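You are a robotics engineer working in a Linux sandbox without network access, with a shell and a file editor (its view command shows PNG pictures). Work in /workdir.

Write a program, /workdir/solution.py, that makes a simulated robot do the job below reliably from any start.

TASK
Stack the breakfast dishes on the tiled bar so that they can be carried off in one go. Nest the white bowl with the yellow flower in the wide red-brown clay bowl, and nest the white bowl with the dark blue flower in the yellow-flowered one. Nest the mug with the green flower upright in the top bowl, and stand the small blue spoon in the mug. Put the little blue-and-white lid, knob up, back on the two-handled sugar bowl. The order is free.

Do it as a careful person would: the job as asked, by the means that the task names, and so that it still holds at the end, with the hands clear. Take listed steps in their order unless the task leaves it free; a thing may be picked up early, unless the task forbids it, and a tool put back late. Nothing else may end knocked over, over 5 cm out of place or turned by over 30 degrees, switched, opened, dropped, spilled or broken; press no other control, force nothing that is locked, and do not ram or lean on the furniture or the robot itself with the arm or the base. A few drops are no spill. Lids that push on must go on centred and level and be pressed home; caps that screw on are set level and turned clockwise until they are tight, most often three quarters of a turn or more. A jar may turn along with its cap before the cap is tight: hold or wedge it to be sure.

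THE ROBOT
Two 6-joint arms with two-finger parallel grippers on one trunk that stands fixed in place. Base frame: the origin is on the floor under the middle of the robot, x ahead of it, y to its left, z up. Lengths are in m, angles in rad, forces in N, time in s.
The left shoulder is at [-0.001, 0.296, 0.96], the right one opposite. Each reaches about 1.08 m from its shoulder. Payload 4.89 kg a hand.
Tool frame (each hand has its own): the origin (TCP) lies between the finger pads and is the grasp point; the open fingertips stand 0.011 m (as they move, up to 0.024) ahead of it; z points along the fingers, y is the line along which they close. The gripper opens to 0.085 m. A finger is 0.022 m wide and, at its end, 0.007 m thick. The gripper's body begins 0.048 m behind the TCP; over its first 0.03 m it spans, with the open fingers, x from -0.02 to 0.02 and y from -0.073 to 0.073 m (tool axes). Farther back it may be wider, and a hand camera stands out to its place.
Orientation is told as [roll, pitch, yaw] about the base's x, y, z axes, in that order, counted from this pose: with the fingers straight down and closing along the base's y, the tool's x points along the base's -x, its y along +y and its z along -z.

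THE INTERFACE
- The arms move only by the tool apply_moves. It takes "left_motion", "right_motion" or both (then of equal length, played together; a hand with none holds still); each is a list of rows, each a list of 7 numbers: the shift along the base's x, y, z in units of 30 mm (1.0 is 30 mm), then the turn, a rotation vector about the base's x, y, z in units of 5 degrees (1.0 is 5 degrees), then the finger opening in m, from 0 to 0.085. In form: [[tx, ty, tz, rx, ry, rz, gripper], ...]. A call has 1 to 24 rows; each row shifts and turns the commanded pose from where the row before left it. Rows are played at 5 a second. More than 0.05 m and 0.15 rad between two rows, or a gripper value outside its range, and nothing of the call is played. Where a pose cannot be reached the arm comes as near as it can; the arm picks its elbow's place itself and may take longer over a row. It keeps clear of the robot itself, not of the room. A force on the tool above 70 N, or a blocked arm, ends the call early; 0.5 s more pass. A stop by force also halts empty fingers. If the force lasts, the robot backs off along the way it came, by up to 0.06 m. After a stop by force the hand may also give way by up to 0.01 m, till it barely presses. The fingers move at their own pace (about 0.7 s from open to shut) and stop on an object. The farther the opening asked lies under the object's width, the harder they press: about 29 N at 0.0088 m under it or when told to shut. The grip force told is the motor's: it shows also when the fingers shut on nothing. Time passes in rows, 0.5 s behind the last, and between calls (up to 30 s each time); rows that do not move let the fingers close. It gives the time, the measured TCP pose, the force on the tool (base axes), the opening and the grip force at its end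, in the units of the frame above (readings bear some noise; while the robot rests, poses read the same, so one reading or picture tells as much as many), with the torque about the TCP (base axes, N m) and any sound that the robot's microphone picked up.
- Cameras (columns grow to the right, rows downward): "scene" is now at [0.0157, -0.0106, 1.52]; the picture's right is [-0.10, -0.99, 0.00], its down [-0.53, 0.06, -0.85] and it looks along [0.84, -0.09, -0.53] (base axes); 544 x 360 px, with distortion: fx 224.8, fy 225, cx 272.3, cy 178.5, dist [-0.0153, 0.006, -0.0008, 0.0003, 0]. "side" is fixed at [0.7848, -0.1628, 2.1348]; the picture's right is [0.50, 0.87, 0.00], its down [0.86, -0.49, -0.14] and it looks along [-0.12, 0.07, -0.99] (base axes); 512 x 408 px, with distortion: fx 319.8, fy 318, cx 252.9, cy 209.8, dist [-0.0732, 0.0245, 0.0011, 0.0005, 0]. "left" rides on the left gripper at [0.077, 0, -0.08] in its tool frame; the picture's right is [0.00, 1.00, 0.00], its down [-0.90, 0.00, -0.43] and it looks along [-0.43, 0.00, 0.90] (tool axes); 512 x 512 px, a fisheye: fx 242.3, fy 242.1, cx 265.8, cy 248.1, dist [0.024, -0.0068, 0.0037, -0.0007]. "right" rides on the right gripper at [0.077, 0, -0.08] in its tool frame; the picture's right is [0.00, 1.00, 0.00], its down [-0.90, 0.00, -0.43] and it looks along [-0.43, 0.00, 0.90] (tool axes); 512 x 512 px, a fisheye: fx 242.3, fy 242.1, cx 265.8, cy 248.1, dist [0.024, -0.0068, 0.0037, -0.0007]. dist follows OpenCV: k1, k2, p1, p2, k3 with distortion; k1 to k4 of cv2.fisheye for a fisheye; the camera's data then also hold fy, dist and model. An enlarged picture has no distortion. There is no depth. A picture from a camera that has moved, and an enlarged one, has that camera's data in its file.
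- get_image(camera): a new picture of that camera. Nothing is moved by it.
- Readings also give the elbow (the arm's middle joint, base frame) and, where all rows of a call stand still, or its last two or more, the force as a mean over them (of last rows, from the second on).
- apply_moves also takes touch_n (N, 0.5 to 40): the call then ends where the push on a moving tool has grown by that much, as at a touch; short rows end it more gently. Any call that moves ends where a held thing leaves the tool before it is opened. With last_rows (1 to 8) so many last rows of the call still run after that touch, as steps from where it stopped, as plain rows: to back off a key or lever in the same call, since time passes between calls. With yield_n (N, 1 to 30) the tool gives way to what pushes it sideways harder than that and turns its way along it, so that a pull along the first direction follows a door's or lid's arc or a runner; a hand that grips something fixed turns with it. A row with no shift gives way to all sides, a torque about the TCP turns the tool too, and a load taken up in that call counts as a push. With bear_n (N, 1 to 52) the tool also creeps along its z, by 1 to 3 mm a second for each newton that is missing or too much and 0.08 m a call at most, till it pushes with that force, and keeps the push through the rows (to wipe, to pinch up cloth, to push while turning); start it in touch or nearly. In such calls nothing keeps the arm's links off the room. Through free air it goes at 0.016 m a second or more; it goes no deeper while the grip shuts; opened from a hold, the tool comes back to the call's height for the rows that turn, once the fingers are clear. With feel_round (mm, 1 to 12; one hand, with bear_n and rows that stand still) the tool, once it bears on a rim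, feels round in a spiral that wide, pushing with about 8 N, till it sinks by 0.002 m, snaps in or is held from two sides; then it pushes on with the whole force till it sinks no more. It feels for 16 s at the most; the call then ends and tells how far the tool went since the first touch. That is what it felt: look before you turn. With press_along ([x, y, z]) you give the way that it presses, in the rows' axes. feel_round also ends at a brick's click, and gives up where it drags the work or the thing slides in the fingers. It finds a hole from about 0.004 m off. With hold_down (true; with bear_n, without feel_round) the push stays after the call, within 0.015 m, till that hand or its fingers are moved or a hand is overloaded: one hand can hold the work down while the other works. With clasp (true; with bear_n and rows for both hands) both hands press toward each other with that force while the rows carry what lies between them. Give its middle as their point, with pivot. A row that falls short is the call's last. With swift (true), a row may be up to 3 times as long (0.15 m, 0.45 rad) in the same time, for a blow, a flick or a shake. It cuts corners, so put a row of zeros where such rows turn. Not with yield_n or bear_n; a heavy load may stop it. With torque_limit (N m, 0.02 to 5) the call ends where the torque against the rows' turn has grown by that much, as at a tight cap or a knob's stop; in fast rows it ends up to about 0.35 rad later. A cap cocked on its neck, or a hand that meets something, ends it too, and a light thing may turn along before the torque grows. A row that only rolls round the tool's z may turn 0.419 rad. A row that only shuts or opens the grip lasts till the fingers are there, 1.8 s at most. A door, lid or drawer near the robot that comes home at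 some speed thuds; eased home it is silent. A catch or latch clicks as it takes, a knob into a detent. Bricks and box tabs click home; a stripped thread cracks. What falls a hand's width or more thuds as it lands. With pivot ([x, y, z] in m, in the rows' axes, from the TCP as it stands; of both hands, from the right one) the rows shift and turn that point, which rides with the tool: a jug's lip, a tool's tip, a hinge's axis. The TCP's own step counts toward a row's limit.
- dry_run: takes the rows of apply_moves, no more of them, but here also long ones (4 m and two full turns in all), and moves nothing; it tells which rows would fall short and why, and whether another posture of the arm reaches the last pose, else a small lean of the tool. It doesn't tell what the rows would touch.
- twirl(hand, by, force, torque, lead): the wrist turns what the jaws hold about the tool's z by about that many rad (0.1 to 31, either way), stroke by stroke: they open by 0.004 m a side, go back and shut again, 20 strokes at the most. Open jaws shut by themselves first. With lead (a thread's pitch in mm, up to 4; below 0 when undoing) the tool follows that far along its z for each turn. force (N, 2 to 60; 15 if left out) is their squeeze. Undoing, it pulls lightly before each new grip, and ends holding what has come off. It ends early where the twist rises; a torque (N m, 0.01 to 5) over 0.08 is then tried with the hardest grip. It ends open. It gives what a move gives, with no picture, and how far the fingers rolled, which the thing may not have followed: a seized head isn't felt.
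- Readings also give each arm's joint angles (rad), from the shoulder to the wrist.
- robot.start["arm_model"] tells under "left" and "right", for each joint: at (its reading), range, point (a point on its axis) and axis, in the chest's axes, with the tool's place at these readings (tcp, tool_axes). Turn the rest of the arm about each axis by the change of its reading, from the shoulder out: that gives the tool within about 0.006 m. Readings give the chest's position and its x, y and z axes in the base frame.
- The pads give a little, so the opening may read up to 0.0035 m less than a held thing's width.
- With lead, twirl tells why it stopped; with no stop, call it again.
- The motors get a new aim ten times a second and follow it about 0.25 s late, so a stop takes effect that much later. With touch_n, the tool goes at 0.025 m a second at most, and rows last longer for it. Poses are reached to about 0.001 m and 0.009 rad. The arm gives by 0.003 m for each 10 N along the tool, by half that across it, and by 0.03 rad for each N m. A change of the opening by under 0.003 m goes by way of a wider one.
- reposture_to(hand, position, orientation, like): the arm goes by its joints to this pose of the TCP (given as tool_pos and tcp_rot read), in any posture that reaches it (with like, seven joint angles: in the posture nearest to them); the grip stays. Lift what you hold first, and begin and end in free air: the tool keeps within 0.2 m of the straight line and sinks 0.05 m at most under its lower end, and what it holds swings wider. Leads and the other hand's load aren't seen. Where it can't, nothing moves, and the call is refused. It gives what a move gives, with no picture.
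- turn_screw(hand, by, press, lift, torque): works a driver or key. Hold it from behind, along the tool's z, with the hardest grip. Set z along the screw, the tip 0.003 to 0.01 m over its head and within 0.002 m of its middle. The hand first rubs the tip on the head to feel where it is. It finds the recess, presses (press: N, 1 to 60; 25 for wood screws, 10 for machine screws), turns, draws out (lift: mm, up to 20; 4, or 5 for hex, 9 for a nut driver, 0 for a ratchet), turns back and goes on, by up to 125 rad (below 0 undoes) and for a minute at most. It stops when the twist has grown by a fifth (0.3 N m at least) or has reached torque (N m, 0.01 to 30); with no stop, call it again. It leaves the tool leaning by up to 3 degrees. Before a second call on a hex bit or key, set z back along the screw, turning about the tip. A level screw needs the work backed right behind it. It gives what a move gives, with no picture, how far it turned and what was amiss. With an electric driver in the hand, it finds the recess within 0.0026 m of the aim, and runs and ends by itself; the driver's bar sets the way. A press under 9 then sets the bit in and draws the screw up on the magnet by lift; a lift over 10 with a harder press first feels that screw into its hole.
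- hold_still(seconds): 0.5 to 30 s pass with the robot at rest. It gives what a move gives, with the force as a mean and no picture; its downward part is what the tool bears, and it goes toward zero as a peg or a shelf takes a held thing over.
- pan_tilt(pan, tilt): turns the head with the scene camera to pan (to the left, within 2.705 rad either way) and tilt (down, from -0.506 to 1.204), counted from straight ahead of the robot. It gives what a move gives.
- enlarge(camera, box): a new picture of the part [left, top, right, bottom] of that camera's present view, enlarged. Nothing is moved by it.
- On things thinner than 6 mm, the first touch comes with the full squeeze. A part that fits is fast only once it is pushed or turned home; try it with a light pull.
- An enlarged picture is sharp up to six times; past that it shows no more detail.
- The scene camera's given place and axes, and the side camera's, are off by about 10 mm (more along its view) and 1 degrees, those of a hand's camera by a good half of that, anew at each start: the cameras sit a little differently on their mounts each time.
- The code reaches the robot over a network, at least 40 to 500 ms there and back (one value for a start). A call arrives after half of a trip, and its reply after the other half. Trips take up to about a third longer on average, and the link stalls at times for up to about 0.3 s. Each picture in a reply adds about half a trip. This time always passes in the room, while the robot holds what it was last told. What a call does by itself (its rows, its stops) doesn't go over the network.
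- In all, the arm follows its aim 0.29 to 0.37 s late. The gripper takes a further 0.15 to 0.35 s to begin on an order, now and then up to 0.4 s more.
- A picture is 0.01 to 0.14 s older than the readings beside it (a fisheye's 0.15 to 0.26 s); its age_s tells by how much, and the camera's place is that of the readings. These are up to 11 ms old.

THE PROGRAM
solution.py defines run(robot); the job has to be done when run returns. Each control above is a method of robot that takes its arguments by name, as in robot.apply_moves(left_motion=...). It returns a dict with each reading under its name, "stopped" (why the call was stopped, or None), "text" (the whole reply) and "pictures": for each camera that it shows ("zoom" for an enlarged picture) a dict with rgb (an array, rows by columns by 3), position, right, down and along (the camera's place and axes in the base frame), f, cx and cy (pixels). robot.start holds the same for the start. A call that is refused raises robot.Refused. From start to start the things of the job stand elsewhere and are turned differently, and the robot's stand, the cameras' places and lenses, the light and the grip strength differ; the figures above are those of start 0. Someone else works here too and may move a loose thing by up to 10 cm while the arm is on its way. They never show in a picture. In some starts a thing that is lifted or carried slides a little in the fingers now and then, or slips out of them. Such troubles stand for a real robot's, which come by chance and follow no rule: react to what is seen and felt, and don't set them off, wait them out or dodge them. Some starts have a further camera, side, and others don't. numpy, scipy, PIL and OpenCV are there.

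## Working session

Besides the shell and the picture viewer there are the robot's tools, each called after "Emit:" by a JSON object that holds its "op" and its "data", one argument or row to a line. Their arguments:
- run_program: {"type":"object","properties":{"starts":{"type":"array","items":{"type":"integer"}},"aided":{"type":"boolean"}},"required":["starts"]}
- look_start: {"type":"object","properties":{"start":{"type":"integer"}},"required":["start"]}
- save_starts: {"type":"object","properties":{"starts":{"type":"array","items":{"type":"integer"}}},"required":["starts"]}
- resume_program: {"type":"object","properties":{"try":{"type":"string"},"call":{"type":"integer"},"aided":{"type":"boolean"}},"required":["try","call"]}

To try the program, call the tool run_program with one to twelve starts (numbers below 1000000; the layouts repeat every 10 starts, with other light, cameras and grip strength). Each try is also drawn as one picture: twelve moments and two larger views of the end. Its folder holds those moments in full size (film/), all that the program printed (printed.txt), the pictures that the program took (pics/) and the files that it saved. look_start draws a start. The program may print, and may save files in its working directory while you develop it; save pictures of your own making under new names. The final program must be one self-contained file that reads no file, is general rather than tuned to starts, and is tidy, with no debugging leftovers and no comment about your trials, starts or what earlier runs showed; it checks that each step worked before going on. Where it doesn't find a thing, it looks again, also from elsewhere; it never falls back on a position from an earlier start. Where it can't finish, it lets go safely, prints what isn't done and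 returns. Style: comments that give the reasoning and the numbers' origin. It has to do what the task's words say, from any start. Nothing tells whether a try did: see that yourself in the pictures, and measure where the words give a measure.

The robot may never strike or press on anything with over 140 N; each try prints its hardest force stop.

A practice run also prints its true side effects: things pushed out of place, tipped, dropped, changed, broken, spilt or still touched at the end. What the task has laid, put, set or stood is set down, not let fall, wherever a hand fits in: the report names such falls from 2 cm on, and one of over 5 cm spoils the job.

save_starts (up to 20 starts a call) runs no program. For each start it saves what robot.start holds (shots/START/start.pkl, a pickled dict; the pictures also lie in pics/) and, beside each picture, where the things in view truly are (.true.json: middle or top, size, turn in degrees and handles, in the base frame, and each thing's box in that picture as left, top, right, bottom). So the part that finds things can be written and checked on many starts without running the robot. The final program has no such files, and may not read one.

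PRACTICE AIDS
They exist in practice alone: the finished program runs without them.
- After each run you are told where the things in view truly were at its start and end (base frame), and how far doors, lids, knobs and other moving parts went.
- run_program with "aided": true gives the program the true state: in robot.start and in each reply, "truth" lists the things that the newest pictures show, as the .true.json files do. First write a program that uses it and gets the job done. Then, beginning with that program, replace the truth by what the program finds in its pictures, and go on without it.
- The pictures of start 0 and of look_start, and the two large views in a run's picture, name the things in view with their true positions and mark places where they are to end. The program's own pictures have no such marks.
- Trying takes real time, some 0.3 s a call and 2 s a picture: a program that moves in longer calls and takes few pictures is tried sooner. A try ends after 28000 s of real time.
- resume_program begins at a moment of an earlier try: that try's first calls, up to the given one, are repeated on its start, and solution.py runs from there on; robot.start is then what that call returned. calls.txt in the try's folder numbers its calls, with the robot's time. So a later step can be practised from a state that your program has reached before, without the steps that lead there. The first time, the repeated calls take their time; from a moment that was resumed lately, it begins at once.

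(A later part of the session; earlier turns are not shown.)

```bash
cd /workdir && cat src/30_camera.py src/40_shapes.py
```

```text
# ---------------------------------------------------------------------------
# Cameras
# ---------------------------------------------------------------------------

BAR = 0.94  # height of the bar's tiles over the floor
# Where things are looked for: all of the bar that either hand can reach.
SEARCH_X, SEARCH_Y = (0.30, 1.16), (-0.62, 0.90)

# White-balanced RGB to brightness, red against green, and blue against yellow.
OPPONENTS = np.array([[1 / 3, 1 / 3, 1 / 3], [1, -1, 0], [-0.5, -0.5, 1]], np.float32)


def grid(xs, ys, z):
    """A level grid of points, shaped (len(xs), len(ys), 3)."""
    return np.stack(np.broadcast_arrays(xs[:, None], ys[None, :], z), -1)


def fingertip(opening):
    """How far the tips stand ahead of the TCP: 11 mm wide open, 24 mm shut, on an arc."""
    return np.interp(opening, [0.0, 0.03, 0.06, 0.085], [0.024, 0.0235, 0.019, 0.011])


class View:
    """One picture, its camera, and which of its pixels may be trusted."""

    def __init__(self, picture, mount=np.eye(4)):
        self.told = shift(*picture["position"])
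        self.told[:3, :3] = np.transpose([picture["right"], picture["down"], picture["along"]])
        self.pose = self.told @ mount
        self.focal = np.array([picture["f"], picture.get("fy", picture["f"])], np.float32)
        self.centre = np.array([picture["cx"], picture["cy"]], np.float32)
        self.fisheye = picture.get("model") == "fisheye"
        self.dist = [float(k) for k in picture.get("dist", [0] * 5)]
        self.rgb = np.ascontiguousarray(picture["rgb"])
        self.clear = np.zeros(self.rgb.shape[:2], np.uint8)
        self.clear[2:-2, 2:-2] = 1
        if self.fisheye:  # its picture goes black beyond about 1.1 rad off the axis
            disc = np.zeros_like(self.clear)
            cv2.circle(disc, tuple(map(int, self.centre)), int(1.08 * self.focal[0]), 1, -1)
            self.clear &= disc
        # The bright, nearly grey pixels are the tiles and the glaze. Dividing by
        # their colour takes out the camera's gain and colour cast.
        pixels = self.rgb[self.clear > 0][::7].astype(np.float32)
        pixels = pixels[np.ptp(pixels, axis=1) < 0.28 * pixels.max(1)]
        light = pixels.sum(1)
        white = np.median(pixels[light >= np.percentile(light, 60)], axis=0)
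        self.colour = (self.rgb.astype(np.float32) / white) @ OPPONENTS.T
        self.blurred = None

    def pixels_of(self, local):
        """Where points given in the camera's own frame lie in the picture."""
        x, y, z = np.moveaxis(local, -1, 0)
        k = self.dist
        if self.fisheye:
            r = np.sqrt(x * x + y * y) + 1e-9
            angle = np.minimum(np.arctan2(r, z), 1.5)
            a2 = angle * angle
            scale = angle * (1 + a2 * (k[0] + a2 * (k[1] + a2 * (k[2] + a2 * k[3])))) / r
            u, v = x * scale, y * scale
        else:
            x, y = (np.clip(c / np.maximum(z, 1e-4), -2, 2) for c in (x, y))
            r2 = x * x + y * y
            scale = 1 + r2 * (k[0] + r2 * (k[1] + r2 * k[4]))
            u = x * scale + 2 * k[2] * x * y + k[3] * (r2 + 2 * x * x)
            v = y * scale + 2 * k[3] * x * y + k[2] * (r2 + 2 * y * y)
        return (np.stack([u, v], -1) * self.focal + self.centre).astype(np.float32)

    def project(self, points):
        return self.pixels_of((points - self.pose[:3, 3]) @ self.pose[:3, :3])

    def hide(self, points):
        """Distrust the pixels that a convex body with these corners covers."""
        cv2.fillConvexPoly(self.clear, cv2.convexHull(np.int32(self.project(points))), 0)
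        self.blurred = None

    def hide_fingers(self, tool, opening):
        """Distrust the pads, the links that flare out behind them and the gripper's body."""
        gap, tip = opening / 2, fingertip(opening)
        pad = [(gap - 0.001, tip + 0.001), (gap + 0.009, tip + 0.001),
               (gap + 0.017, tip - 0.04), (gap - 0.001, tip - 0.04)]
        links = [(gap - 0.001, tip - 0.038), (gap + 0.024, tip - 0.038),
                 (0.085, -0.065), (0.03, -0.08), (0.0, -0.065)]
        body = [(-0.045, -0.05), (0.045, -0.05), (0.06, -0.085), (-0.06, -0.085)]
        for outline, half_width in ((pad, 0.012), (links, 0.02), (body, 0.03)):
            for side in (-1, 1):
                self.hide(transform(tool, np.array(
                    [(x, side * y, z) for y, z in outline for x in (-half_width, half_width)])))

    def sample(self, pixels, blur=0.0, enamel=False):
        """Colour and trust (four channels) at these pixels, blurred by so many pixels.

        With `enamel`, the colour is 1 where it is the spoon's blue and 0 elsewhere.
        """
        level = int(np.clip(np.round(np.log2(max(blur, 0.1)) * 2), -2, 8))
        if self.blurred is None or self.blurred[0] != (level, enamel):
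            colour = self.colour
            if enamel:
                # The spoon reads -0.19 and 0.45 in the two hues, half that in shade or
                # glint. The dishes' navy ink has next to none of the first.
                hue = np.minimum(colour[..., 1] / -0.04, colour[..., 2] / 0.18)
                colour = np.dstack([np.clip(2 * hue - 1, 0, 1)] * 3)
            if level > -2:
                colour = cv2.GaussianBlur(colour, (0, 0), 2 ** (level / 2))
            self.blurred = (level, enamel), np.dstack([colour, np.float32(self.clear)])
        flat = pixels.reshape(len(pixels), -1, 2)
        found = cv2.remap(self.blurred[1], flat, None, cv2.INTER_LINEAR)
        return found.reshape(pixels.shape[:-1] + (4,))


def landmarks(view):
    """SIFT features of a view, as base-frame directions' ground points and descriptors.

    The picture is first laid flat on a plane at the dishes' middle height, 1 mm to
    the pixel, so that a painted petal looks alike from every side.
    """
    xs, ys = np.arange(*SEARCH_X, 0.001), np.arange(*SEARCH_Y, 0.001)
    pixels = view.project(grid(xs, ys, BAR + 0.02))
    flat = cv2.cvtColor(cv2.remap(view.rgb, pixels, None, cv2.INTER_CUBIC), cv2.COLOR_RGB2GRAY)
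    trusted = cv2.remap(cv2.erode(view.clear, np.ones((15, 15))), pixels, None, cv2.INTER_NEAREST)
    sift = cv2.SIFT_create(nfeatures=1500, contrastThreshold=0.015)
    keys = list({key.pt: key for key in sift.detect(flat, trusted)}.values())
    for key in keys:
        key.angle = 0  # all the flat pictures lie the same way round
    keys, descriptors = sift.compute(flat, keys)
    if len(keys) < 2:
        return np.zeros((0, 3)), np.zeros((0, 128))
    column, row = (np.array([key.pt for key in keys]) - 0.25).T  # SIFT's quarter-pixel offset
    return np.c_[xs[0] + 0.001 * row, ys[0] + 0.001 * column, 0 * row + BAR + 0.02], descriptors


def calibrate(views):
    """How a hand's camera really sits on its mount.

    The told mount is off by some 5 mm and 0.5 degrees, more than the lid's play.
    With the true one, rays to the same landmark from any two views meet.
    """
    marks = [landmarks(view) for view in views]
    pairs = []
    for i, j in combinations(range(len(views)), 2):
        (at_i, look_i), (at_j, look_j) = marks[i], marks[j]
        if min(len(at_i), len(at_j)) < 2:
            continue
        unlike = cdist(look_i, look_j) + 1e4 * (cdist(at_i, at_j) > 0.05)
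        best, (first, second) = unlike.argmin(1), np.sort(unlike, 1)[:, :2].T
        mutual = unlike.argmin(0)[best] == range(len(best))
        sure = mutual & (first < np.minimum(0.8 * second, 250))
        ends = [(views[k].told, transform(np.linalg.inv(views[k].pose), at))
                for k, at in ((i, at_i[sure]), (j, at_j[best[sure]]))]
        pairs.append([(told, ray / np.linalg.norm(ray, axis=1)[:, None]) for told, ray in ends])

    def misses(step):
        """By how many pixels each pair of rays misses, and a weak pull to the told mount."""
        parts = [step / [0.02, 0.02, 0.02, 0.04, 0.04, 0.04]]
        for (told_a, ray_a), (told_b, ray_b) in pairs:
            a, b = told_a @ nudge(step), told_b @ nudge(step)
            ray_a, ray_b = ray_a @ a[:3, :3].T, ray_b @ b[:3, :3].T
            base = b[:3, 3] - a[:3, 3]
            size = np.linalg.norm(np.c_[np.cross(ray_a, base), np.cross(ray_b, base)], axis=1)
            parts.append(views[0].focal[0] * (np.cross(ray_a, ray_b) @ base) / size)
        return np.concatenate(parts)

    step = np.zeros(6)
    for tolerance in (3.0, 1.0, 0.4):  # pixels; wrong matches count for less each round
        step = least_squares(misses, step, loss="cauchy", f_scale=tolerance, x_scale=0.005).x
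    return nudge(step)


# ---------------------------------------------------------------------------
# What the dishes look like, and where a picture shows them
# ---------------------------------------------------------------------------
#
# Sizes (in mm) and colours (RGB as a share of the tiles' white) were measured in
# close pictures from a calibrated hand camera. A thing's frame has its origin on
# its axis, level with the surface that it stands on, and z up.

class Round:
    """A turned dish, painted in rings.

    Each row of the profile is radius, height and the mean colour of the band that
    ends there. Averaged round the axis, petals and dots become plain rings, so the
    way the dish is turned does not matter.
    """

    free = np.array([1, 1, 1, 1, 1, 0])

    def __init__(self, profile, mouth=None, handles=0):
        self.corners = np.array([row[:2] for row in profile]) / 1000
        self.paint = np.array([row[2] for row in profile[1:]], np.float32) @ OPPONENTS.T
        self.mouth = mouth and np.array(mouth) / 1000
        self.radius, self.height = self.corners.max(0)
        self.reach = max(self.radius, handles / 1000)

    def probes(self, step, sectors=12, spokes=0):
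        """Points and normals (sector, spoke, ring, 3) and colours (1, ring, 3), step apart."""
        spokes = spokes or (2 if step > 0.004 else 4)
        along = np.r_[0, np.cumsum(np.linalg.norm(np.diff(self.corners, axis=0), axis=1))]
        at = np.arange(step / 2, along[-1], step)
        r, z, dr, dz = (np.interp(s, along, self.corners[:, k])
                        for s in (at, at + 0.0001) for k in (0, 1))
        azimuth = np.linspace(0, 2 * np.pi, sectors * spokes, endpoint=False).reshape(-1, spokes, 1)

        def spun(out, up):
            return np.stack([out * np.cos(azimuth), out * np.sin(azimuth), up + 0 * azimuth], -1)

        fine = at[:, None] + step * SMEAR
        band = np.clip(np.searchsorted(along, fine) - 1, 0, len(self.paint) - 1)
        return spun(r, z), spun(z - dz, dr - r) / 0.0001, self.paint[band].mean(1)[None], 1.0

    def exposed(self, points, normals, sight):
        """How squarely each point faces the camera; 0 if the dish's own rim hides it."""
        facing = np.clip((sight * normals).sum(-1) * 3 - 0.4, 0, 1)
        if self.mouth is not None:
            radius, height = self.mouth
            inner = (normals[..., :2] * points[..., :2]).sum(-1) <= 1e-6
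            way = np.maximum(height - points[..., 2], 0) / np.maximum(sight[..., 2], 1e-3)
            crossing = np.linalg.norm(points[..., :2] + way[..., None] * sight[..., :2], axis=-1)
            facing *= ~inner | (crossing < radius) | (points[..., 2] >= height - 0.002)
        return facing

    def outline(self, margin=0.0):
        azimuth = np.linspace(0, 2 * np.pi, 24, endpoint=False)[:, None]
        r, z = self.corners[:, 0] + margin, self.corners[:, 1]
        return np.stack([r * np.cos(azimuth), r * np.sin(azimuth), z + 0 * azimuth],
                        -1).reshape(-1, 3)

    def bounds(self):
        """Points on a cylinder that holds the dish, handles and all."""
        azimuth = np.linspace(0, 2 * np.pi, 12, endpoint=False)
        return np.array([(self.reach * np.cos(a), self.reach * np.sin(a), z)
                         for a in azimuth for z in (0, self.height)])


class Spoon:
    """The flat blue spoon, x toward its bowl: 140 mm long, the bowl 40 by 28.5 mm."""

    free = np.ones(6)
    radius, reach, height = 0.07, 0.07, 0.004

    def probes(self, step):
        """Lines across the handle and the bowl, and out through either end."""
        across = np.arange(-0.024, 0.0241, step)[None, :, None]
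        spread = np.array([-0.002, 0.002])[:, None, None]
        lines = [((x, 0), (0, 1)) for x in (-0.06, -0.04, -0.02, 0.0, 0.02, 0.042, 0.05, 0.058)]
        lines += [((-0.07, 0), (1, 0)), ((0.07, 0), (1, 0))]
        flat = np.array([np.add(start, across * way + spread * way[::-1]) for start, way in lines])
        ways = np.array([way for _, way in lines])[:, None, None, None]
        x, y = np.moveaxis(flat[..., None, :] + step * SMEAR[:, None] * ways, -1, 0)
        handle = (x > -0.07) & (x < 0.04) & (abs(y) < np.interp(x, [-0.07, 0.03], [0.0055, 0.003]))
        bowl = np.hypot((x - 0.05) / 0.02, y / 0.01425) < 1
        points = np.concatenate([flat, np.full(flat.shape[:-1] + (1,), 0.003)], -1)
        return points, 0 * points + UP, (handle | bowl).mean((1, 3))[..., None] * np.ones(3), 1.0

    def exposed(self, points, normals, sight):
        return np.clip(abs((sight * normals).sum(-1)) * 6 - 0.4, 0, 1)

    def outline(self, margin=0.0):
        return np.array([(x + np.sign(x) * margin, side * (y + margin), 0.002) for side in (-1, 1)
                         for x, y in ((-0.07, 0.006), (0.045, 0.015), (0.07, 0.009))])

    bounds = outline


class Portrait:
    """A dish just as one picture showed it, petals and all.

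    Seen from the hand that holds it, plain rings hardly tell a swing between the pads
    from a slide along them. The petals do.
    """

    def __init__(self, shape, view, pose):
        self.shape, self.view, self.pose = shape, view, pose
        self.exposed = shape.exposed

    def probes(self, step):
        points, normals, _, _ = self.shape.probes(step, sectors=int(0.16 / step), spokes=1)
        colours, weights = observe(self.shape, self.view, self.pose[None], points, normals, step)
        seen = weights[0].any((1, 2))
        return points[seen], normals[seen], colours[0, seen, 0], weights[0, seen]


# Offsets, in probe steps, over which the paint is averaged to match the picture's blur.
SMEAR = np.array([-1.0, -0.6, -0.35, -0.15, 0.0, 0.15, 0.35, 0.6, 1.0])


def grey(level):
    return (level,) * 3


def white_bowl(flower, ring, ink):
    return Round([(0, 15.8), (5, 15.5, ink), (11.5, 16, grey(0.91)), (31.8, 16, flower),
                  (36.6, 16, grey(0.92)), (42.5, 20, grey(0.96)), (44.8, 23.2, ring),
                  (48.5, 27.5, grey(1.03)), (70.7, 49.3, grey(0.99)), (75.3, 54, grey(1.1)),
                  (78.2, 57.7, ink), (79, 58, grey(0.95))], mouth=(79, 58))


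SHAPES = {
    "clay": Round([(0, 14), (7.8, 13.8, (0.78, 0.44, 0.18)), (12.5, 13.5, (0.64, 0.43, 0.21)),
                   (38.5, 14, (0.5, 0.42, 0.19)), (46.5, 13.8, (0.73, 0.42, 0.23)),
                   (88, 48, (0.72, 0.42, 0.24)), (94.5, 49.8, (0.91, 0.48, 0.26)),
                   (102.2, 49.8, (0.73, 0.78, 0.78))], mouth=(94.5, 50)),
< truncated lines 301-331 >
    known = np.broadcast_to(known, points.shape[:-1])
    contrast = (edges(paint, known.mean(1)[..., None], smooth) ** 2).sum()
    return [np.float32(a) for a in (points, normals, paint, known, smooth, contrast + 1e-6)]


def edges(colours, weight, smooth):
    """Colours less their running mean, which leaves the paint's edges and drops the shading."""
    return np.sqrt(weight) * (colours - smooth @ (weight * colours) / (smooth @ weight + 1e-6))


def observe(shape, view, poses, points, normals, step):
    """The colours that a view shows at a shape's points for each pose, and their weights."""
    in_camera = (np.linalg.inv(view.pose) @ poses).astype(np.float32)
    local = transform(in_camera, points.reshape(-1, 3)).reshape((-1,) + points.shape)
    blur = 0.35 * step * view.focal[0] / np.median(np.linalg.norm(in_camera[:, :3, 3], axis=1))
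    found = view.sample(view.pixels_of(local), blur, enamel=isinstance(shape, Spoon))
    if normals is None:
        return found[..., :3], None
    sight = np.linalg.inv(in_camera)[:, None, None, None, :3, 3] - points
    sight /= np.linalg.norm(sight, axis=-1, keepdims=True)
    return found[..., :3], found[..., 3] * shape.exposed(points, normals, sight)


def compare(shape, view, poses, step, weights=None):
    """Picture against paint for each pose, along lines probed every step.

    Gives the misfits, scaled so that a line's squares sum to its share of the paint
    in sight times (1 - likeness); the shares; and the weights of the probes.
    """
    points, normals, paint, known, smooth, contrast = probes(shape, step)
    found, fresh = observe(shape, view, poses, points, normals if weights is None else None, step)
    if weights is None:
        weights = fresh * known
    weight = weights.mean(2)[..., None]
    seen = (found * weights[..., None]).mean(2) / (weight + 1e-6)
    seen, paint = edges(seen, weight, smooth), edges(paint, weight, smooth)
    due = (paint ** 2).sum((2, 3), keepdims=True)
    power = due + (seen ** 2).sum((2, 3), keepdims=True) + 1e-6
    share = due / contrast
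    return (seen - paint) * np.sqrt(share / power), share.sum((1, 2, 3)), weights


def likeness(shape, views, poses, step):
    """From 1 for a perfect match to 0 for none. Little paint in sight counts against it."""
    match, sight = np.zeros((2, len(poses)))
    for view, first in product(views, range(0, len(poses), 200)):
        misfit, share, _ = compare(shape, view, poses[first:first + 200], step)
        match[first:first + 200] += share - (misfit ** 2).sum((1, 2, 3))
        sight[first:first + 200] += share
    return match / (sight + 0.04)


# An error of the expected size has to earn 0.005 in likeness, about the likeness's own noise.
DOUBT = 0.005 ** 0.5


def refine(shape, views, start, spread, pivot=None, tries=0, steps=(0.004, 0.002, 0.001)):
    """The pose near start that fits the views best, and its likeness.

    spread gives the expected error, in m and rad, along and about the pivot's axes.
    """
    pivot = start if pivot is None else pivot
    views = [v for v in views if compare(shape, v, start[None], steps[0])[1] > 0.01] or views
    spread = np.asarray(spread, float)
    axes = np.eye(6)[spread > 0]

    def poses(errors):
        return pivot @ nudge(errors * spread) @ np.linalg.inv(pivot) @ start

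    error = np.zeros(6)
    if tries:
        drawn = np.random.default_rng(0).normal(size=(tries, 6)) * (spread > 0)
        drawn *= np.linspace(0, 1.3, tries)[:, None]
        doubt = ((DOUBT * drawn) ** 2).sum(1)
        error = drawn[np.argmax(likeness(shape, views, poses(drawn), steps[0]) - doubt)]
    for step in steps:
        # Gauss-Newton; a trial turn moves paint 50 mm off the pivot by half a step.
        delta = 0.5 * step / (spread[spread > 0] * (axes @ [1, 1, 1, 0.05, 0.05, 0.05]))
        for _ in range(5):
            weights = [compare(shape, view, poses(error[None]), step)[2] for view in views]

            def misfits(errors):
                parts = [compare(shape, view, poses(errors), step, w)[0].reshape(len(errors), -1)
                         for view, w in zip(views, weights)]
                return np.hstack(parts + [DOUBT * errors])

            trial = misfits(error + np.vstack([0 * axes[:1], axes * delta[:, None],
                                               -axes * delta[:, None]]))
            slope = (trial[1:1 + len(axes)] - trial[1 + len(axes):]) / (2 * delta[:, None])
            move = np.linalg.lstsq(slope.T, -trial[0], rcond=None)[0] @ axes
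            options = error + np.array([0, 0.5, 1, 2, 4])[:, None] * move
            best = np.argmin((misfits(options) ** 2).sum(1))
            error = options[best]
            if best == 0:
                break
    pose = poses(error)
    return pose, likeness(shape, views, pose[None], 0.002)[0]


def pattern(sharp, soft):
    """Cues, from a sharp and a soft look at a grid of places: any pattern or hue."""
    return np.minimum(np.linalg.norm(sharp - soft, axis=-1) + 0.25 * abs(soft[..., 2]), 0.15)


def spoon_blue(sharp, soft):
    return sharp[..., 2] - sharp[..., 1]


def leaf_green(sharp, soft):
    return np.float32((sharp[..., 1] < -0.2 * sharp[..., 0] - 0.02) & (sharp[..., 2] < -0.02))


def promising(views, places, cue, width, count):
    """So many of a grid of places as show most of a cue within that width (in cells)."""
    promise = sights = 0.0
    for view in views:
        pixels = view.project(places)
        sharp, soft = view.sample(pixels), view.sample(pixels, 2)
        cues = cv2.GaussianBlur(cue(sharp[..., :3], soft[..., :3]), (0, 0), width)
        promise, sights = promise + cues * sharp[..., 3], sights + sharp[..., 3]
    return places.reshape(-1, 3)[np.argsort(-promise / (sights + 0.5), axis=None)[:count]]


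def best_fits(shape, views, poses, step, spread):
    """The best few of the poses, each refined about its middle and given with its likeness."""
    score, fits = likeness(shape, views, poses, step), []
    worth_a_try = max(0.5 * score.max(), 0)
    while len(fits) < 5 and score.max() > worth_a_try:
        best = poses[np.argmax(score)]
        score[np.linalg.norm(poses[:, :3, 3] - best[:3, 3], axis=1) < 0.025] = -1
        middle = shift(*(best @ shift(z=shape.height / 2))[:3, 3])
        fits.append(refine(shape, views, best, spread, pivot=middle))
    return fits


def search(name, views, xs, ys, height):
    """Poses in which the thing may stand upright at that height, each with its likeness."""
    shape = SHAPES[name]
    places = grid(np.arange(*xs, 0.006), np.arange(*ys, 0.006), height + shape.height / 2)
    if name == "spoon":
        places = promising(views, places, spoon_blue, 0.3, 150)
        poses = shift(*places.T)[:, None] @ turn("z", np.radians(np.arange(0, 360, 7.5)))
    else:  # the mug, plain white inside, stands out least
        poses = shift(*promising(views, places, pattern, 0.4 * shape.radius / 0.006,
                                 15000 if name == "mug" else 4000).T)
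    poses = raised(poses.reshape(-1, 4, 4), -shape.height / 2)
    # The lid's and the sugar bowl's narrow bands blur away at a coarse step.
    step = {"lid": 0.003, "sugar": 0.003, "mug": 0.008}.get(name, 0.006)
    rough = likeness(shape, views, poses, step)
    # A thin ring scores in full only within 2 mm or so, hence a finer grid round the best places.
    finer = shift(*np.array(list(product((-0.002, 0, 0.002), repeat=2))).T)
    poses = finer @ poses[np.argsort(-rough)[:120], None]
    return best_fits(shape, views, poses.reshape(-1, 4, 4), 0.003,
                     [0.01, 0.01, 0, 0, 0, 0.2] * shape.free)


def tumbled_mug(views, xs, ys, bowls):
    """Poses in which a fallen mug may lie on the bar, or lean on or in one of the bowls.

    bowls holds their shapes and poses. The mug's green flowers then face up and give it away.
    """
    def ground(points):
        return np.max([BAR + 0 * points[..., 2]] + [
            pose[2, 3] + np.interp(np.linalg.norm(points[..., :2] - pose[:2, 3], axis=-1),
                                   *bowl.corners.T, right=-1) for bowl, pose in bowls], axis=0)

    shape = SHAPES["mug"]
    places = grid(np.arange(*xs, 0.006), np.arange(*ys, 0.006), 0)
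    places[..., 2] = ground(places) + 0.05
    places = promising(views, places, leaf_green, 3, 100)
    frames = np.concatenate(shift(*places.T)[:, None] @ turn("z", np.radians(range(0, 360, 15))))
    # It tapers, so it lies on the bar at 88 degrees, with its middle 39 mm up.
    poses = [raised(frames, BAR + 0.039 - frames[:, 2, 3])
             @ turn("y", np.radians(88)) @ shift(z=-shape.height / 2)]
    wall = np.array([(0.039 * np.cos(a), 0.039 * np.sin(a), z)
                     for a in AZIMUTHS[::3] for z in np.linspace(0, shape.height, 8)])
    for tilt in np.radians(range(28, 120, 15)):
        tilted = frames @ turn("y", tilt) @ shift(z=-shape.height / 2)
        points = transform(tilted, wall)
        under = ground(points)
        poses.append(raised(tilted, (under - points[..., 2]).max(1))[under.max(1) > BAR])
    spread = [0.01] * 3 + [0.2] * 3
    fits = best_fits(shape, views, np.concatenate(poses), 0.006, spread)
    # With an orange band at either end, it fits nearly as well end for end: try both ways.
    flipped = [pose @ shift(z=shape.height) @ turn("y", np.pi) for pose, like in fits if like > 0.4]
    return fits + (best_fits(shape, views, np.array(flipped), 0.006, spread) if flipped else [])


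def standing_spoon(views, mug):
    """The likeliest pose of the spoon leaning in the mug, and how much of it shows blue there."""
    # Its tip is on the floor, near the wall; its handle crosses the rim on the other side.
    azimuth, aside, out = (a.ravel() for a in np.meshgrid(
        np.radians(np.arange(0, 360, 5)), np.radians(np.arange(-60, 61, 15)), (0.016, 0.028)))
    tips = transform(turn("z", aside) @ shift(x=out), 0.005 * UP[None])[:, 0]
    x, y, z = (tips - (-0.034, 0, 0.092)).T
    poses = (turn("z", azimuth) @ shift(*tips.T) @ turn("z", np.arctan2(y, x))
             @ turn("y", np.arctan2(-z, np.hypot(x, y))) @ shift(x=-0.07))
    points = transform(poses, np.outer(np.linspace(-0.066, 0, 12), (1, 0, 0)))
    blue = seen = 0
    for view in views:
        sight = (np.linalg.inv(mug) @ view.pose)[:3, 3] - points
        sight /= np.linalg.norm(sight, axis=-1, keepdims=True)
        # Edge on, the handle is a thin line: a third of blue in a blurred spot counts in full.
        found = view.sample(view.project(transform(mug, points)), 2.5, enamel=True)
        weight = found[..., 3] * SHAPES["mug"].exposed(points, 0 * points + UP, sight)
        blue, seen = blue + (weight * np.minimum(3 * found[..., 0], 1)).sum(1), seen + weight.sum(1)
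    share = blue / (seen + 1)
    return mug @ poses[np.argmax(share)], share.max()


AZIMUTHS = np.radians(np.arange(0, 360, 10))


def handle_evidence(view, mug):
    """For each of the AZIMUTHS, how much it looks as if the mug's handle pointed there.

    The handle's upper arc (26 by 23 mm round a point 45 mm out and 53 mm up) catches
    the light: a ridge brighter than what lies 8 mm to either side of it.
    """
    arc = np.radians(np.arange(0, 91, 10))
    frames = mug @ turn("z", (AZIMUTHS[:, None] + np.radians([-3.3, 0, 3.3])).ravel())
    cos, sin, zero = np.cos(arc), np.sin(arc), 0 * arc
    middle = transform(frames, np.c_[0.045 + 0.026 * cos, zero, 0.053 + 0.023 * sin])
    tangent = np.c_[-sin, zero, cos] @ np.swapaxes(frames[:, :3, :3], 1, 2)
    aside = np.cross(tangent, middle - view.pose[:3, 3])
    aside *= 0.008 / np.linalg.norm(aside, axis=-1, keepdims=True)
    on, one, other = (view.sample(view.project(middle + k * aside)) for k in (0, 1, -1))
    rise = np.clip(on[..., 0] - np.maximum(one[..., 0], other[..., 0]), -0.05, 0.15)
    # A ridge is no handle if the mug's body is in front of it, or if it would be under the bar.
    ray = view.pose[:3, 3] - middle
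    ray *= 0.012 / np.linalg.norm(ray, axis=-1, keepdims=True)
    in_front = middle + np.multiply.outer(range(1, 9), ray)
    x, y, z = np.moveaxis(transform(np.linalg.inv(mug), in_front), -1, 0)
    hidden = ((np.hypot(x, y) < 0.038) & (z < SHAPES["mug"].height)).any(0)
    rise = np.where(middle[..., 2] < BAR, -0.05, rise * on[..., 3] * ~hidden)
    return rise.mean(1).reshape(-1, 3).max(1)


def elephant_red(light, red, blue):
    """1 where the colour is a deeper red than the bar's stripe, with the glints filled in."""
    mask = np.uint8((red > 0.85 * light + 0.03) & (blue > -0.55 * red))
    return cv2.erode(cv2.dilate(mask, np.ones((7, 7))), np.ones((5, 5)))


def vase_tan(light, red, blue):
    """1 in broad patches of the vase's tan, -1 on bare tile, 0 where something may hide it."""
    red, blue = (hue / np.maximum(light, 0.01) for hue in (red, blue))
    tan = (light > 0.4) & (abs(red - 0.24) < 0.12) & (abs(blue + 0.34) < 0.14)
    tile = (light > 0.6) & (abs(red) < 0.12) & (abs(blue) < 0.15)
    return cv2.morphologyEx(np.float32(tan), cv2.MORPH_OPEN, np.ones((5, 5))) - tile


class Post(NamedTuple):
    """An obstacle: an upright cylinder at one place (x, y), or at each of several."""
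    places: np.ndarray
    radius: float
    bottom: float
    top: float


def find_ornaments(views):
    """Posts round the elephant, the vase and its orchid."""
    xs, ys = np.arange(*SEARCH_X, 0.01), np.arange(SEARCH_Y[0], SEARCH_Y[1] + 0.1, 0.01)
    points = np.array([grid(xs, ys, BAR + z) for z in np.arange(0.02, 0.17, 0.02)])
    votes = 0
    for view in views:
        colour = np.moveaxis(cv2.GaussianBlur(view.colour, (0, 0), 1), -1, 0)
        masks = np.dstack([elephant_red(*colour), vase_tan(*colour), view.clear])
        votes += np.array([cv2.remap(masks * view.clear[..., None], pixels, None, cv2.INTER_NEAREST)
                           for pixels in view.project(points)])
    red, tan, seen = np.moveaxis(votes, -1, 0)
    # The elephant, 0.2 m tall, stands where points 40 to 100 mm up are red from nearly every side.
    filled = ((red >= 2) & (red >= 0.8 * seen))[1:5].any(0)
    cells = np.unique(np.round(points[0, filled, :2] / 0.03), axis=0)
    posts = [Post(0.03 * cells, 0.022, BAR, BAR + 0.205)] if len(cells) else []
    column = cv2.GaussianBlur(tan.mean(0), (0, 0), 1.5)
    if column.max() > 1:  # the vase scores 1.5 or more, anything else about 0.5
        vase = points[0, column > 0.9 * column.max(), :2].mean(0)
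        vase[0] += 0.03  # seen from one side only, it seems nearer than it is
        # The leaves spring from its mouth, and the spray of flowers arches over to the right.
        # All are 15 mm wider than they measure, for the doubt about the vase's place.
        posts += [Post(vase, 0.08, BAR, BAR + 0.21), Post(vase, 0.165, BAR + 0.19, BAR + 0.39),
                  Post(vase + [(0, -0.12), (-0.05, -0.1), (0.03, -0.01)], 0.075,
                       BAR + 0.32, BAR + 0.58),
                  Post(vase + (0, -0.21), 0.075, BAR + 0.51, BAR + 0.64)]
    return posts
```

```bash
cd /workdir && cat src/50_room.py src/60_robot.py
```

```text
# ---------------------------------------------------------------------------
# Keeping clear of things
# ---------------------------------------------------------------------------

MAST = Post((0.0, 0.0), 0.09, BAR, 1.7)  # it carries the robot's head
# Corners of the part of the bar that is well away from its edges, and a place in easy reach.
INLAND, MIDDLE = ((0.45, -0.4), (1.0, 0.65)), (0.68, 0.12)


def body_balls(hand, joints, opening):
    """Balls (x, y, z, radius) that cover an arm: four for the pads, two for their links, ..."""
    elbow, end, wrist, tool = links_for(hand, joints)
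    gap, tip = opening / 2, fingertip(opening)
    pairs = [(gap + 0.003, tip - 0.009, 0.011), (gap + 0.006, tip - 0.03, 0.014),
             (gap + 0.01, tip - 0.055, 0.02), (0.048, -0.075, 0.026)]
    body = [(0, 0, -z, 0.044) for z in (0.085, 0.13, 0.18)] + [(0, 0, -WRIST_TO_TCP, 0.06)]
    camera = [(0.082, 0, -0.097, 0.024), (0.055, 0, -0.11, 0.022), (-0.035, 0, -0.08, 0.024)]
    hand_balls = np.array([(0, side * y, z, r) for y, z, r in pairs for side in (-1, 1)]
                          + body + camera)
    forearm = [elbow + t * (end - elbow) for t in (0, 0.3, 0.55, 0.8, 1)]
    centres = np.concatenate([transform(tool, hand_balls[:, :3]),
                              np.stack([f[..., :3, 3] for f in forearm + [wrist]], -2)], -2)
    radii = np.r_[hand_balls[:, 3], 0.07, 0.05, 0.05, 0.05, 0.06, 0.06]
    return np.concatenate([centres, 0 * centres[..., :1] + radii[:, None]], -1)


def gap_between(balls, posts):
    """The least gap between any of the balls (..., n, 4) and any of the posts."""
    flat = balls.reshape(-1, 4)
    gap, z = np.full(len(flat), 0.3), flat[:, 2].copy()
    for places, radius, bottom, top in posts:
        out = cdist(np.reshape(places, (-1, 2)), flat[:, :2]).min(0) - radius
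        over = np.maximum(z - top, bottom - z)
        corner = np.sqrt(out ** 2 + over ** 2)
        gap = np.minimum(gap, np.where((out > 0) & (over > 0), corner, np.maximum(out, over)))
    return (gap.reshape(balls.shape[:-1]) - balls[..., 3]).min(-1)


def post_round(name, pose):
    # On its side, a mug with handles all round would leave no room at its mouth.
    shape = SHAPES[name]
    points = transform(pose, shape.outline(0.005) if tilt_of(pose) > 1.2 else shape.bounds())
    middle = (points[:, :2].min(0) + points[:, :2].max(0)) / 2
    radius = np.linalg.norm(points[:, :2] - middle, axis=1).max()
    return Post(middle, radius, BAR, points[:, 2].max())


class Room:
    """What one arm has to keep clear of. Only the fingers may come near the `handled` posts."""

    def __init__(self, hand, posts, handled):
        self.hand, self.posts, self.handled = hand, posts, handled

    def judge(self, tools, opening, load=None):
        """For each tool pose: the joints' least margin, the least gap, and the arm's strain."""
        joints = joints_for(self.hand, tools)
        margins = np.nan_to_num(np.minimum(joints - JOINT_LOW, JOINT_HIGH - joints), nan=-1)
        joints = np.nan_to_num(joints)
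        balls = body_balls(self.hand, joints, opening)
        lowest = (balls[..., 4:, 2] - balls[..., 4:, 3]).min(-1)  # the pads may touch the bar
        gaps = [gap_between(balls, self.posts), gap_between(balls[..., 6:, :], self.handled),
                lowest - BAR + 0.005]
        if load is not None:
            points = transform(tools, load)
            balls = np.concatenate([points, 0 * points[..., :1]], -1)
            # The bar's height is known far better than a thing's place: half the gap will do.
            gaps += [gap_between(balls, self.posts + self.handled),
                     2 * (points[..., 2].min(-1) - BAR)]
        strain = ((0.06 / (np.maximum(margins, 0) + 0.06)).sum(-1)
                  + 0.2 * (joints[..., 4] - np.pi / 2) ** 2)
        return margins.min(-1), np.min(gaps, axis=0), strain

    def cost(self, tools, opening):
        """The mean cost of each set of poses (last axis but two); infinite if one won't do."""
        margin, gap, strain = self.judge(tools, opening)
        cost = strain + 0.015 / np.maximum(gap, 0.002)
        return np.where((margin > 0) & (gap > 0.004), cost, np.inf).mean(-1)

    def turns(self, start, goal, t, loaded):
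        """The tool's turns at the fractions t of a way; None if an end is out of reach.

        They follow the joints' own interpolation, which never winds a joint past its stop.
        A load that is about upright at both ends is kept upright in between.
        """
        first, last = joints_for(self.hand, np.array([start, goal]))
        if np.isnan(first + last).any():
            return None
        poses = links_for(self.hand, first + np.outer(t, last - first))[3]
        if loaded and start[2, :3] @ goal[2, :3] > np.cos(0.5):
            upward = np.outer(1 - t, start[2, :3]) + np.outer(t, goal[2, :3])  # in tool axes
            upward = np.einsum("nij,nj->ni", poses[:, :3, :3], upward)
            axis = np.cross(upward, UP)
            size = np.linalg.norm(axis, axis=1, keepdims=True) + 1e-9
            poses = stepped(poses, np.c_[0 * axis, axis / size * np.arctan2(size, upward[:, 2:])])
        return poses

    def route(self, start, goal, opening, load=None):
        """A clear path of tool poses (up, across and down), or None.

        An empty hand passes well over things. A load goes round them and stays low, so
        that it has not far to fall if it slips.
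        """
        t = np.linspace(0, 1, 25)
        track = self.turns(start, goal, t, load is not None)
        if track is None:
            return None
        straight = np.outer(1 - t, start[:3, 3]) + np.outer(t, goal[:3, 3])
        way = step_between(start, goal)
        aside = np.cross(UP, way[:3]) / (np.linalg.norm(way[:2]) + 0.02)
        along = t * (np.linalg.norm(way[:2]) + 0.05 * np.linalg.norm(way[3:]))
        # Against the cost of a narrow gap, these prices of height settle on 80 and 30 mm.
        price = 3 if load is None else 40
        lifts = np.arange(0, 0.55, 0.05) ** 2
        box = -np.inf, np.inf
        if load is not None:
            straight[:, 2] = straight[:, 2].min()
            lifts = np.r_[lifts, abs(way[2])]
            # Its detours lead toward the middle of the bar only, never over the edge.
            known = np.vstack([straight, (*MIDDLE, straight[0, 2])])
            box = known.min(0), known.max(0)
        # It keeps 8 mm clear, but may begin or end in a tighter spot if it gains room from there.
        first, last = self.judge(np.array([start, goal]), opening, load)[1] - 0.002
        gone = np.pad(along, 6, "edge")
        needed = np.minimum(np.minimum(first + 0.3 * gone, last + 0.3 * gone[::-1]), 0.008)
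        if first < 0:  # down in a bowl, the gap means nothing until it has risen
            needed[:6] = -np.inf

        def rate(poses):
            margin, gap, strain = self.judge(poses, opening, load)
            height = poses[..., 2, 3] - straight[:, 2].min()
            cost = 1 + strain + 0.015 / np.maximum(gap - 0.012, 0.002) + price * height
            return margin > -0.04, gap, cost

        best, least = None, np.inf
        for bulge in (0, 0.06, -0.06, 0.13, -0.13, 0.22, -0.22):
            track[:, :3, 3] = np.clip(straight + np.outer(bulge * np.sin(np.pi * t), aside), *box)
            options = raised(track, lifts[:, None])
            reached, gap, cost = rate(options)
            cost += 100 * (gap < needed[6:-6] + 0.002) + 200 * ~reached
            heights = options[np.argmin(cost, axis=0), range(len(t)), 2, 3]
            heights[[0, -1]] = np.maximum(heights[[0, -1]], (start[2, 3], goal[2, 3]))
            # It climbs and sinks on ramps of 45 degrees, as far as the arm's reach allows.
            ramps = (heights - abs(along[:, None] - along)).max(1)
            ceiling = (options[..., 2, 3] * reached).max(0)
            track[:, 2, 3] = np.maximum(heights, np.minimum(ramps, ceiling))
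            path = np.concatenate([line(start, track[0], 6), track, line(track[-1], goal, 6)])
            reached, gap, cost = rate(path)
            jump = abs(np.diff(joints_for(self.hand, path), axis=0)).max()
            total = cost[1:] @ np.linalg.norm(np.diff(path[:, :3, 3], axis=0), axis=1)
            if reached.all() and (gap > needed).all() and jump < 0.6 and total < least:
                best, least = path, total
        return best


# ---------------------------------------------------------------------------
# How each thing is held, and where it belongs
# ---------------------------------------------------------------------------

class Hold(NamedTuple):
    tool: np.ndarray         # its pose in the thing's frame; round things take any azimuth
    cost: float
    opening: float           # of the fingers on the way in
    widths: tuple            # range of the opening read with the thing held
    release: float           # opening that lets it go
    off_handle: float = 0.0  # how far round the mug from its handle it has to be


def bowl_holds():
    """The fingers lie along the wall, which slopes by 44 degrees, and pinch it 18 mm deep.

    Between nested walls there is little more room than the outer finger needs, hence the
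    narrow release.
    """
    return [Hold(leaning((-0.0795, 0, 0.056), 0, np.radians(44), roll) @ shift(z=0.018 - 0.024),
                 0.0, 0.036, (0.003, 0.009), 0.0105) for roll in (-np.pi / 2, np.pi / 2)]


def lid_holds():
    """The knob, 36 mm wide at 60 mm up, lies between the pads' ends, clear of the dome."""
    return [Hold(leaning((0, 0, 0.061), 0, np.radians(lean)) @ shift(x=-0.004, z=-0.018),
                 abs(lean - 35) / 60, 0.06, (0.028, 0.04), 0.056) for lean in (15, 35, 50, 62)]


def mug_holds():
    """The wall is pinched with the pads' whole 38 mm, or as deep as their links clear the rim.

    Leaning along the wall spoils the fit, but adds reach and gets at a mug on its side. If its
    mouth is out of reach too, it is stood up by the waist, 78 mm wide, between wide open fingers.
    """
    wall = [Hold(leaning((0.037, 0, 0.0915), np.pi / 2, lean, roll)
                 @ shift(z=0.038 - 0.024 - 0.0195 * abs(np.tan(lean))),
                 2.5 * abs(lean), 0.032, (0.003, 0.015), 0.026, np.radians(50))
            for lean in np.radians((-45, -28, -13, 0, 13, 28, 45)) for roll in (0, np.pi)]
    waist = [Hold(leaning((0, 0, 0.05), np.pi, np.radians(75), roll) @ shift(z=-0.005),
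                  0.0, 0.085, (0.072, 0.082), 0.085, np.radians(110)) for roll in (0, np.pi)]
    return wall + waist


def spoon_holds():
    """The handle is taken 18 mm from its end, with the fingertips on the bar.

    The camera is toward the spoon's bowl; fingers that lean that way too keep it high, with
    the mug in sight. A hold by the neck only serves to fetch the spoon out of a tight spot.
    """
    return [Hold(leaning((x, 0, 0), np.pi + np.radians(skew), -np.radians(lean))
                 @ shift(x=0.011 * np.sign(lean), z=-0.0235),
                 (28 - lean) / 40 + abs(skew) / 12, 0.026, (0.004, 0.016), 0.03)
            for x, lean, skew in product((-0.052, 0.012), (-30, -15, 0, 15, 28), range(-12, 13, 6))]


class Handling(NamedTuple):
    target: str       # what it belongs in
    holds: list
    seat: np.ndarray  # its pose in the target's frame when it is let go
    slack: float      # how far over the seat it may touch down or rest
    play: float       # how far aside from the target's axis it may rest


# In the order of work: the lid goes on before the stack has grown tall and is in the way.
HANDLING = {
    # If a bowl droops in the fingers, the outer one touches down early: 1 mm for each degree.
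    "yellow": Handling("clay", bowl_holds(), shift(z=0.014), 0.011, 0.03),
    "blue": Handling("yellow", bowl_holds(), shift(z=0.015), 0.011, 0.03),
    # The lid's skirt goes 6 mm into the sugar bowl, so a lid on the rim shows in its height.
    "lid": Handling("sugar", lid_holds(), shift(z=0.084), 0.003, 0.006),
    "mug": Handling("blue", mug_holds(), shift(z=0.016), 0.007, 0.02),
    # The spoon is let go on the mug's floor with both tip and handle 15 mm from the wall,
    # 10 degrees steeper than it comes to rest.
    "spoon": Handling("mug", spoon_holds(),
                      shift(0.018, 0, 0.005) @ turn("y", np.radians(65)) @ shift(x=-0.07),
                      0.012, 0.03),
}


# ---------------------------------------------------------------------------
# Talking to the robot
# ---------------------------------------------------------------------------

class Setback(Exception):
    """A step did not go as planned; the job takes stock and tries again."""


class Arm:
    """Moves one hand and takes its pictures."""

    def __init__(self, robot, hand):
        self.robot, self.hand = robot, hand
        self.pose, self.width = self.read(robot.start)
        self.opening = min(self.width, 0.085)  # what the fingers are told
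        self.mount = np.eye(4)

    def read(self, reply):
        pose = shift(*reply[self.hand + "_tool_pos"])
        pose[:3, :3] = Rotation.from_euler("xyz", reply[self.hand + "_tcp_rot"]).as_matrix()
        return pose @ FINGERS_DOWN, max(reply[self.hand + "_grip_width"], 0.0)

    def play(self, steps, **options):
        """One call of apply_moves, a row to each step. Tells why it stopped, if it did."""
        rows = [[*map(float, step[:3] / 0.03), *map(float, np.degrees(step[3:]) / 5),
                 float(self.opening)] for step in steps]
        try:
            reply = self.robot.apply_moves(**{self.hand + "_motion": rows}, **options)
        except self.robot.Refused as refusal:
            raise Setback(f"a move was refused ({refusal})") from refusal
        self.pose, self.width = self.read(reply)
        return reply["stopped"]

    def follow(self, path, stride, touch=None):
        """Run along a path, stride metres (or three times as many radians) to the row.

        Tells whether a touch of that many newtons ended it; any other stop is a setback.
        """
        steps = step_between(path[:-1], path[1:])
        rows = np.maximum(np.linalg.norm(steps[:, :3], axis=1),
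                          np.linalg.norm(steps[:, 3:], axis=1) / 3) / stride
        rows = np.r_[0, np.cumsum(rows + 1e-9)]
        at = np.interp(np.linspace(0, rows[-1], int(np.ceil(rows[-1])) + 1)[1:], rows,
                       np.arange(len(path)))
        index = np.minimum(at.astype(int), len(steps) - 1)
        poses = stepped(path[index], (at - index)[:, None] * steps[index])
        for part in np.array_split(poses, int(np.ceil(len(poses) / 22))):
            # Two still rows let the arm, 0.35 s late, come to rest before a picture.
            part = np.concatenate([[self.pose], part, part[-1:], part[-1:]])
            stop = self.play(step_between(part[:-1], part[1:]),
                             **({"touch_n": touch} if touch else {}))
            if stop and touch and "as much as was asked" in stop:
                return True
            if stop:
                raise Setback(stop)
            miss = step_between(part[-1], self.pose)
            if np.linalg.norm(miss[:3]) > 0.012:
                self.play([miss / 8] * 8)  # or the next call would count from the missed pose
                raise Setback(f"the {self.hand} hand fell short of its path")
        return False

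    def slide(self, goal, stride=0.012, touch=None):
        """Move in a straight line."""
        return self.follow(np.array([self.pose, goal]), stride, touch)

    def trim(self, goal):
        """Go there and mend what is left: long moves may end some 3 mm off, short ones 1 mm."""
        for _ in range(3):
            miss = step_between(self.pose, goal)
            if np.linalg.norm(miss[:3]) < 0.0013 and np.linalg.norm(miss[3:]) < 0.012:
                break
            self.slide(goal, 0.006)

    def fingers(self, opening):
        self.opening = opening
        self.play(np.zeros((3, 6)))

    def loosen(self, opening):
        """Open from a hold. If one finger lies under the other, the lower one stays put."""
        across = self.pose[:3, 1]
        steps = np.zeros((5, 6))
        steps[0, :3] = across * np.round(across[2]) * max(opening - self.width, 0) / 2
        self.opening = opening
        self.play(steps)

    def shoot(self):
        picture = self.robot.get_image(camera=self.hand)["pictures"][self.hand]
        return picture, self.pose, self.width

    def develop(self, shot):
        picture, tool, width = shot
        view = View(picture, self.mount)
        view.hide_fingers(tool, width)
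        return view
```

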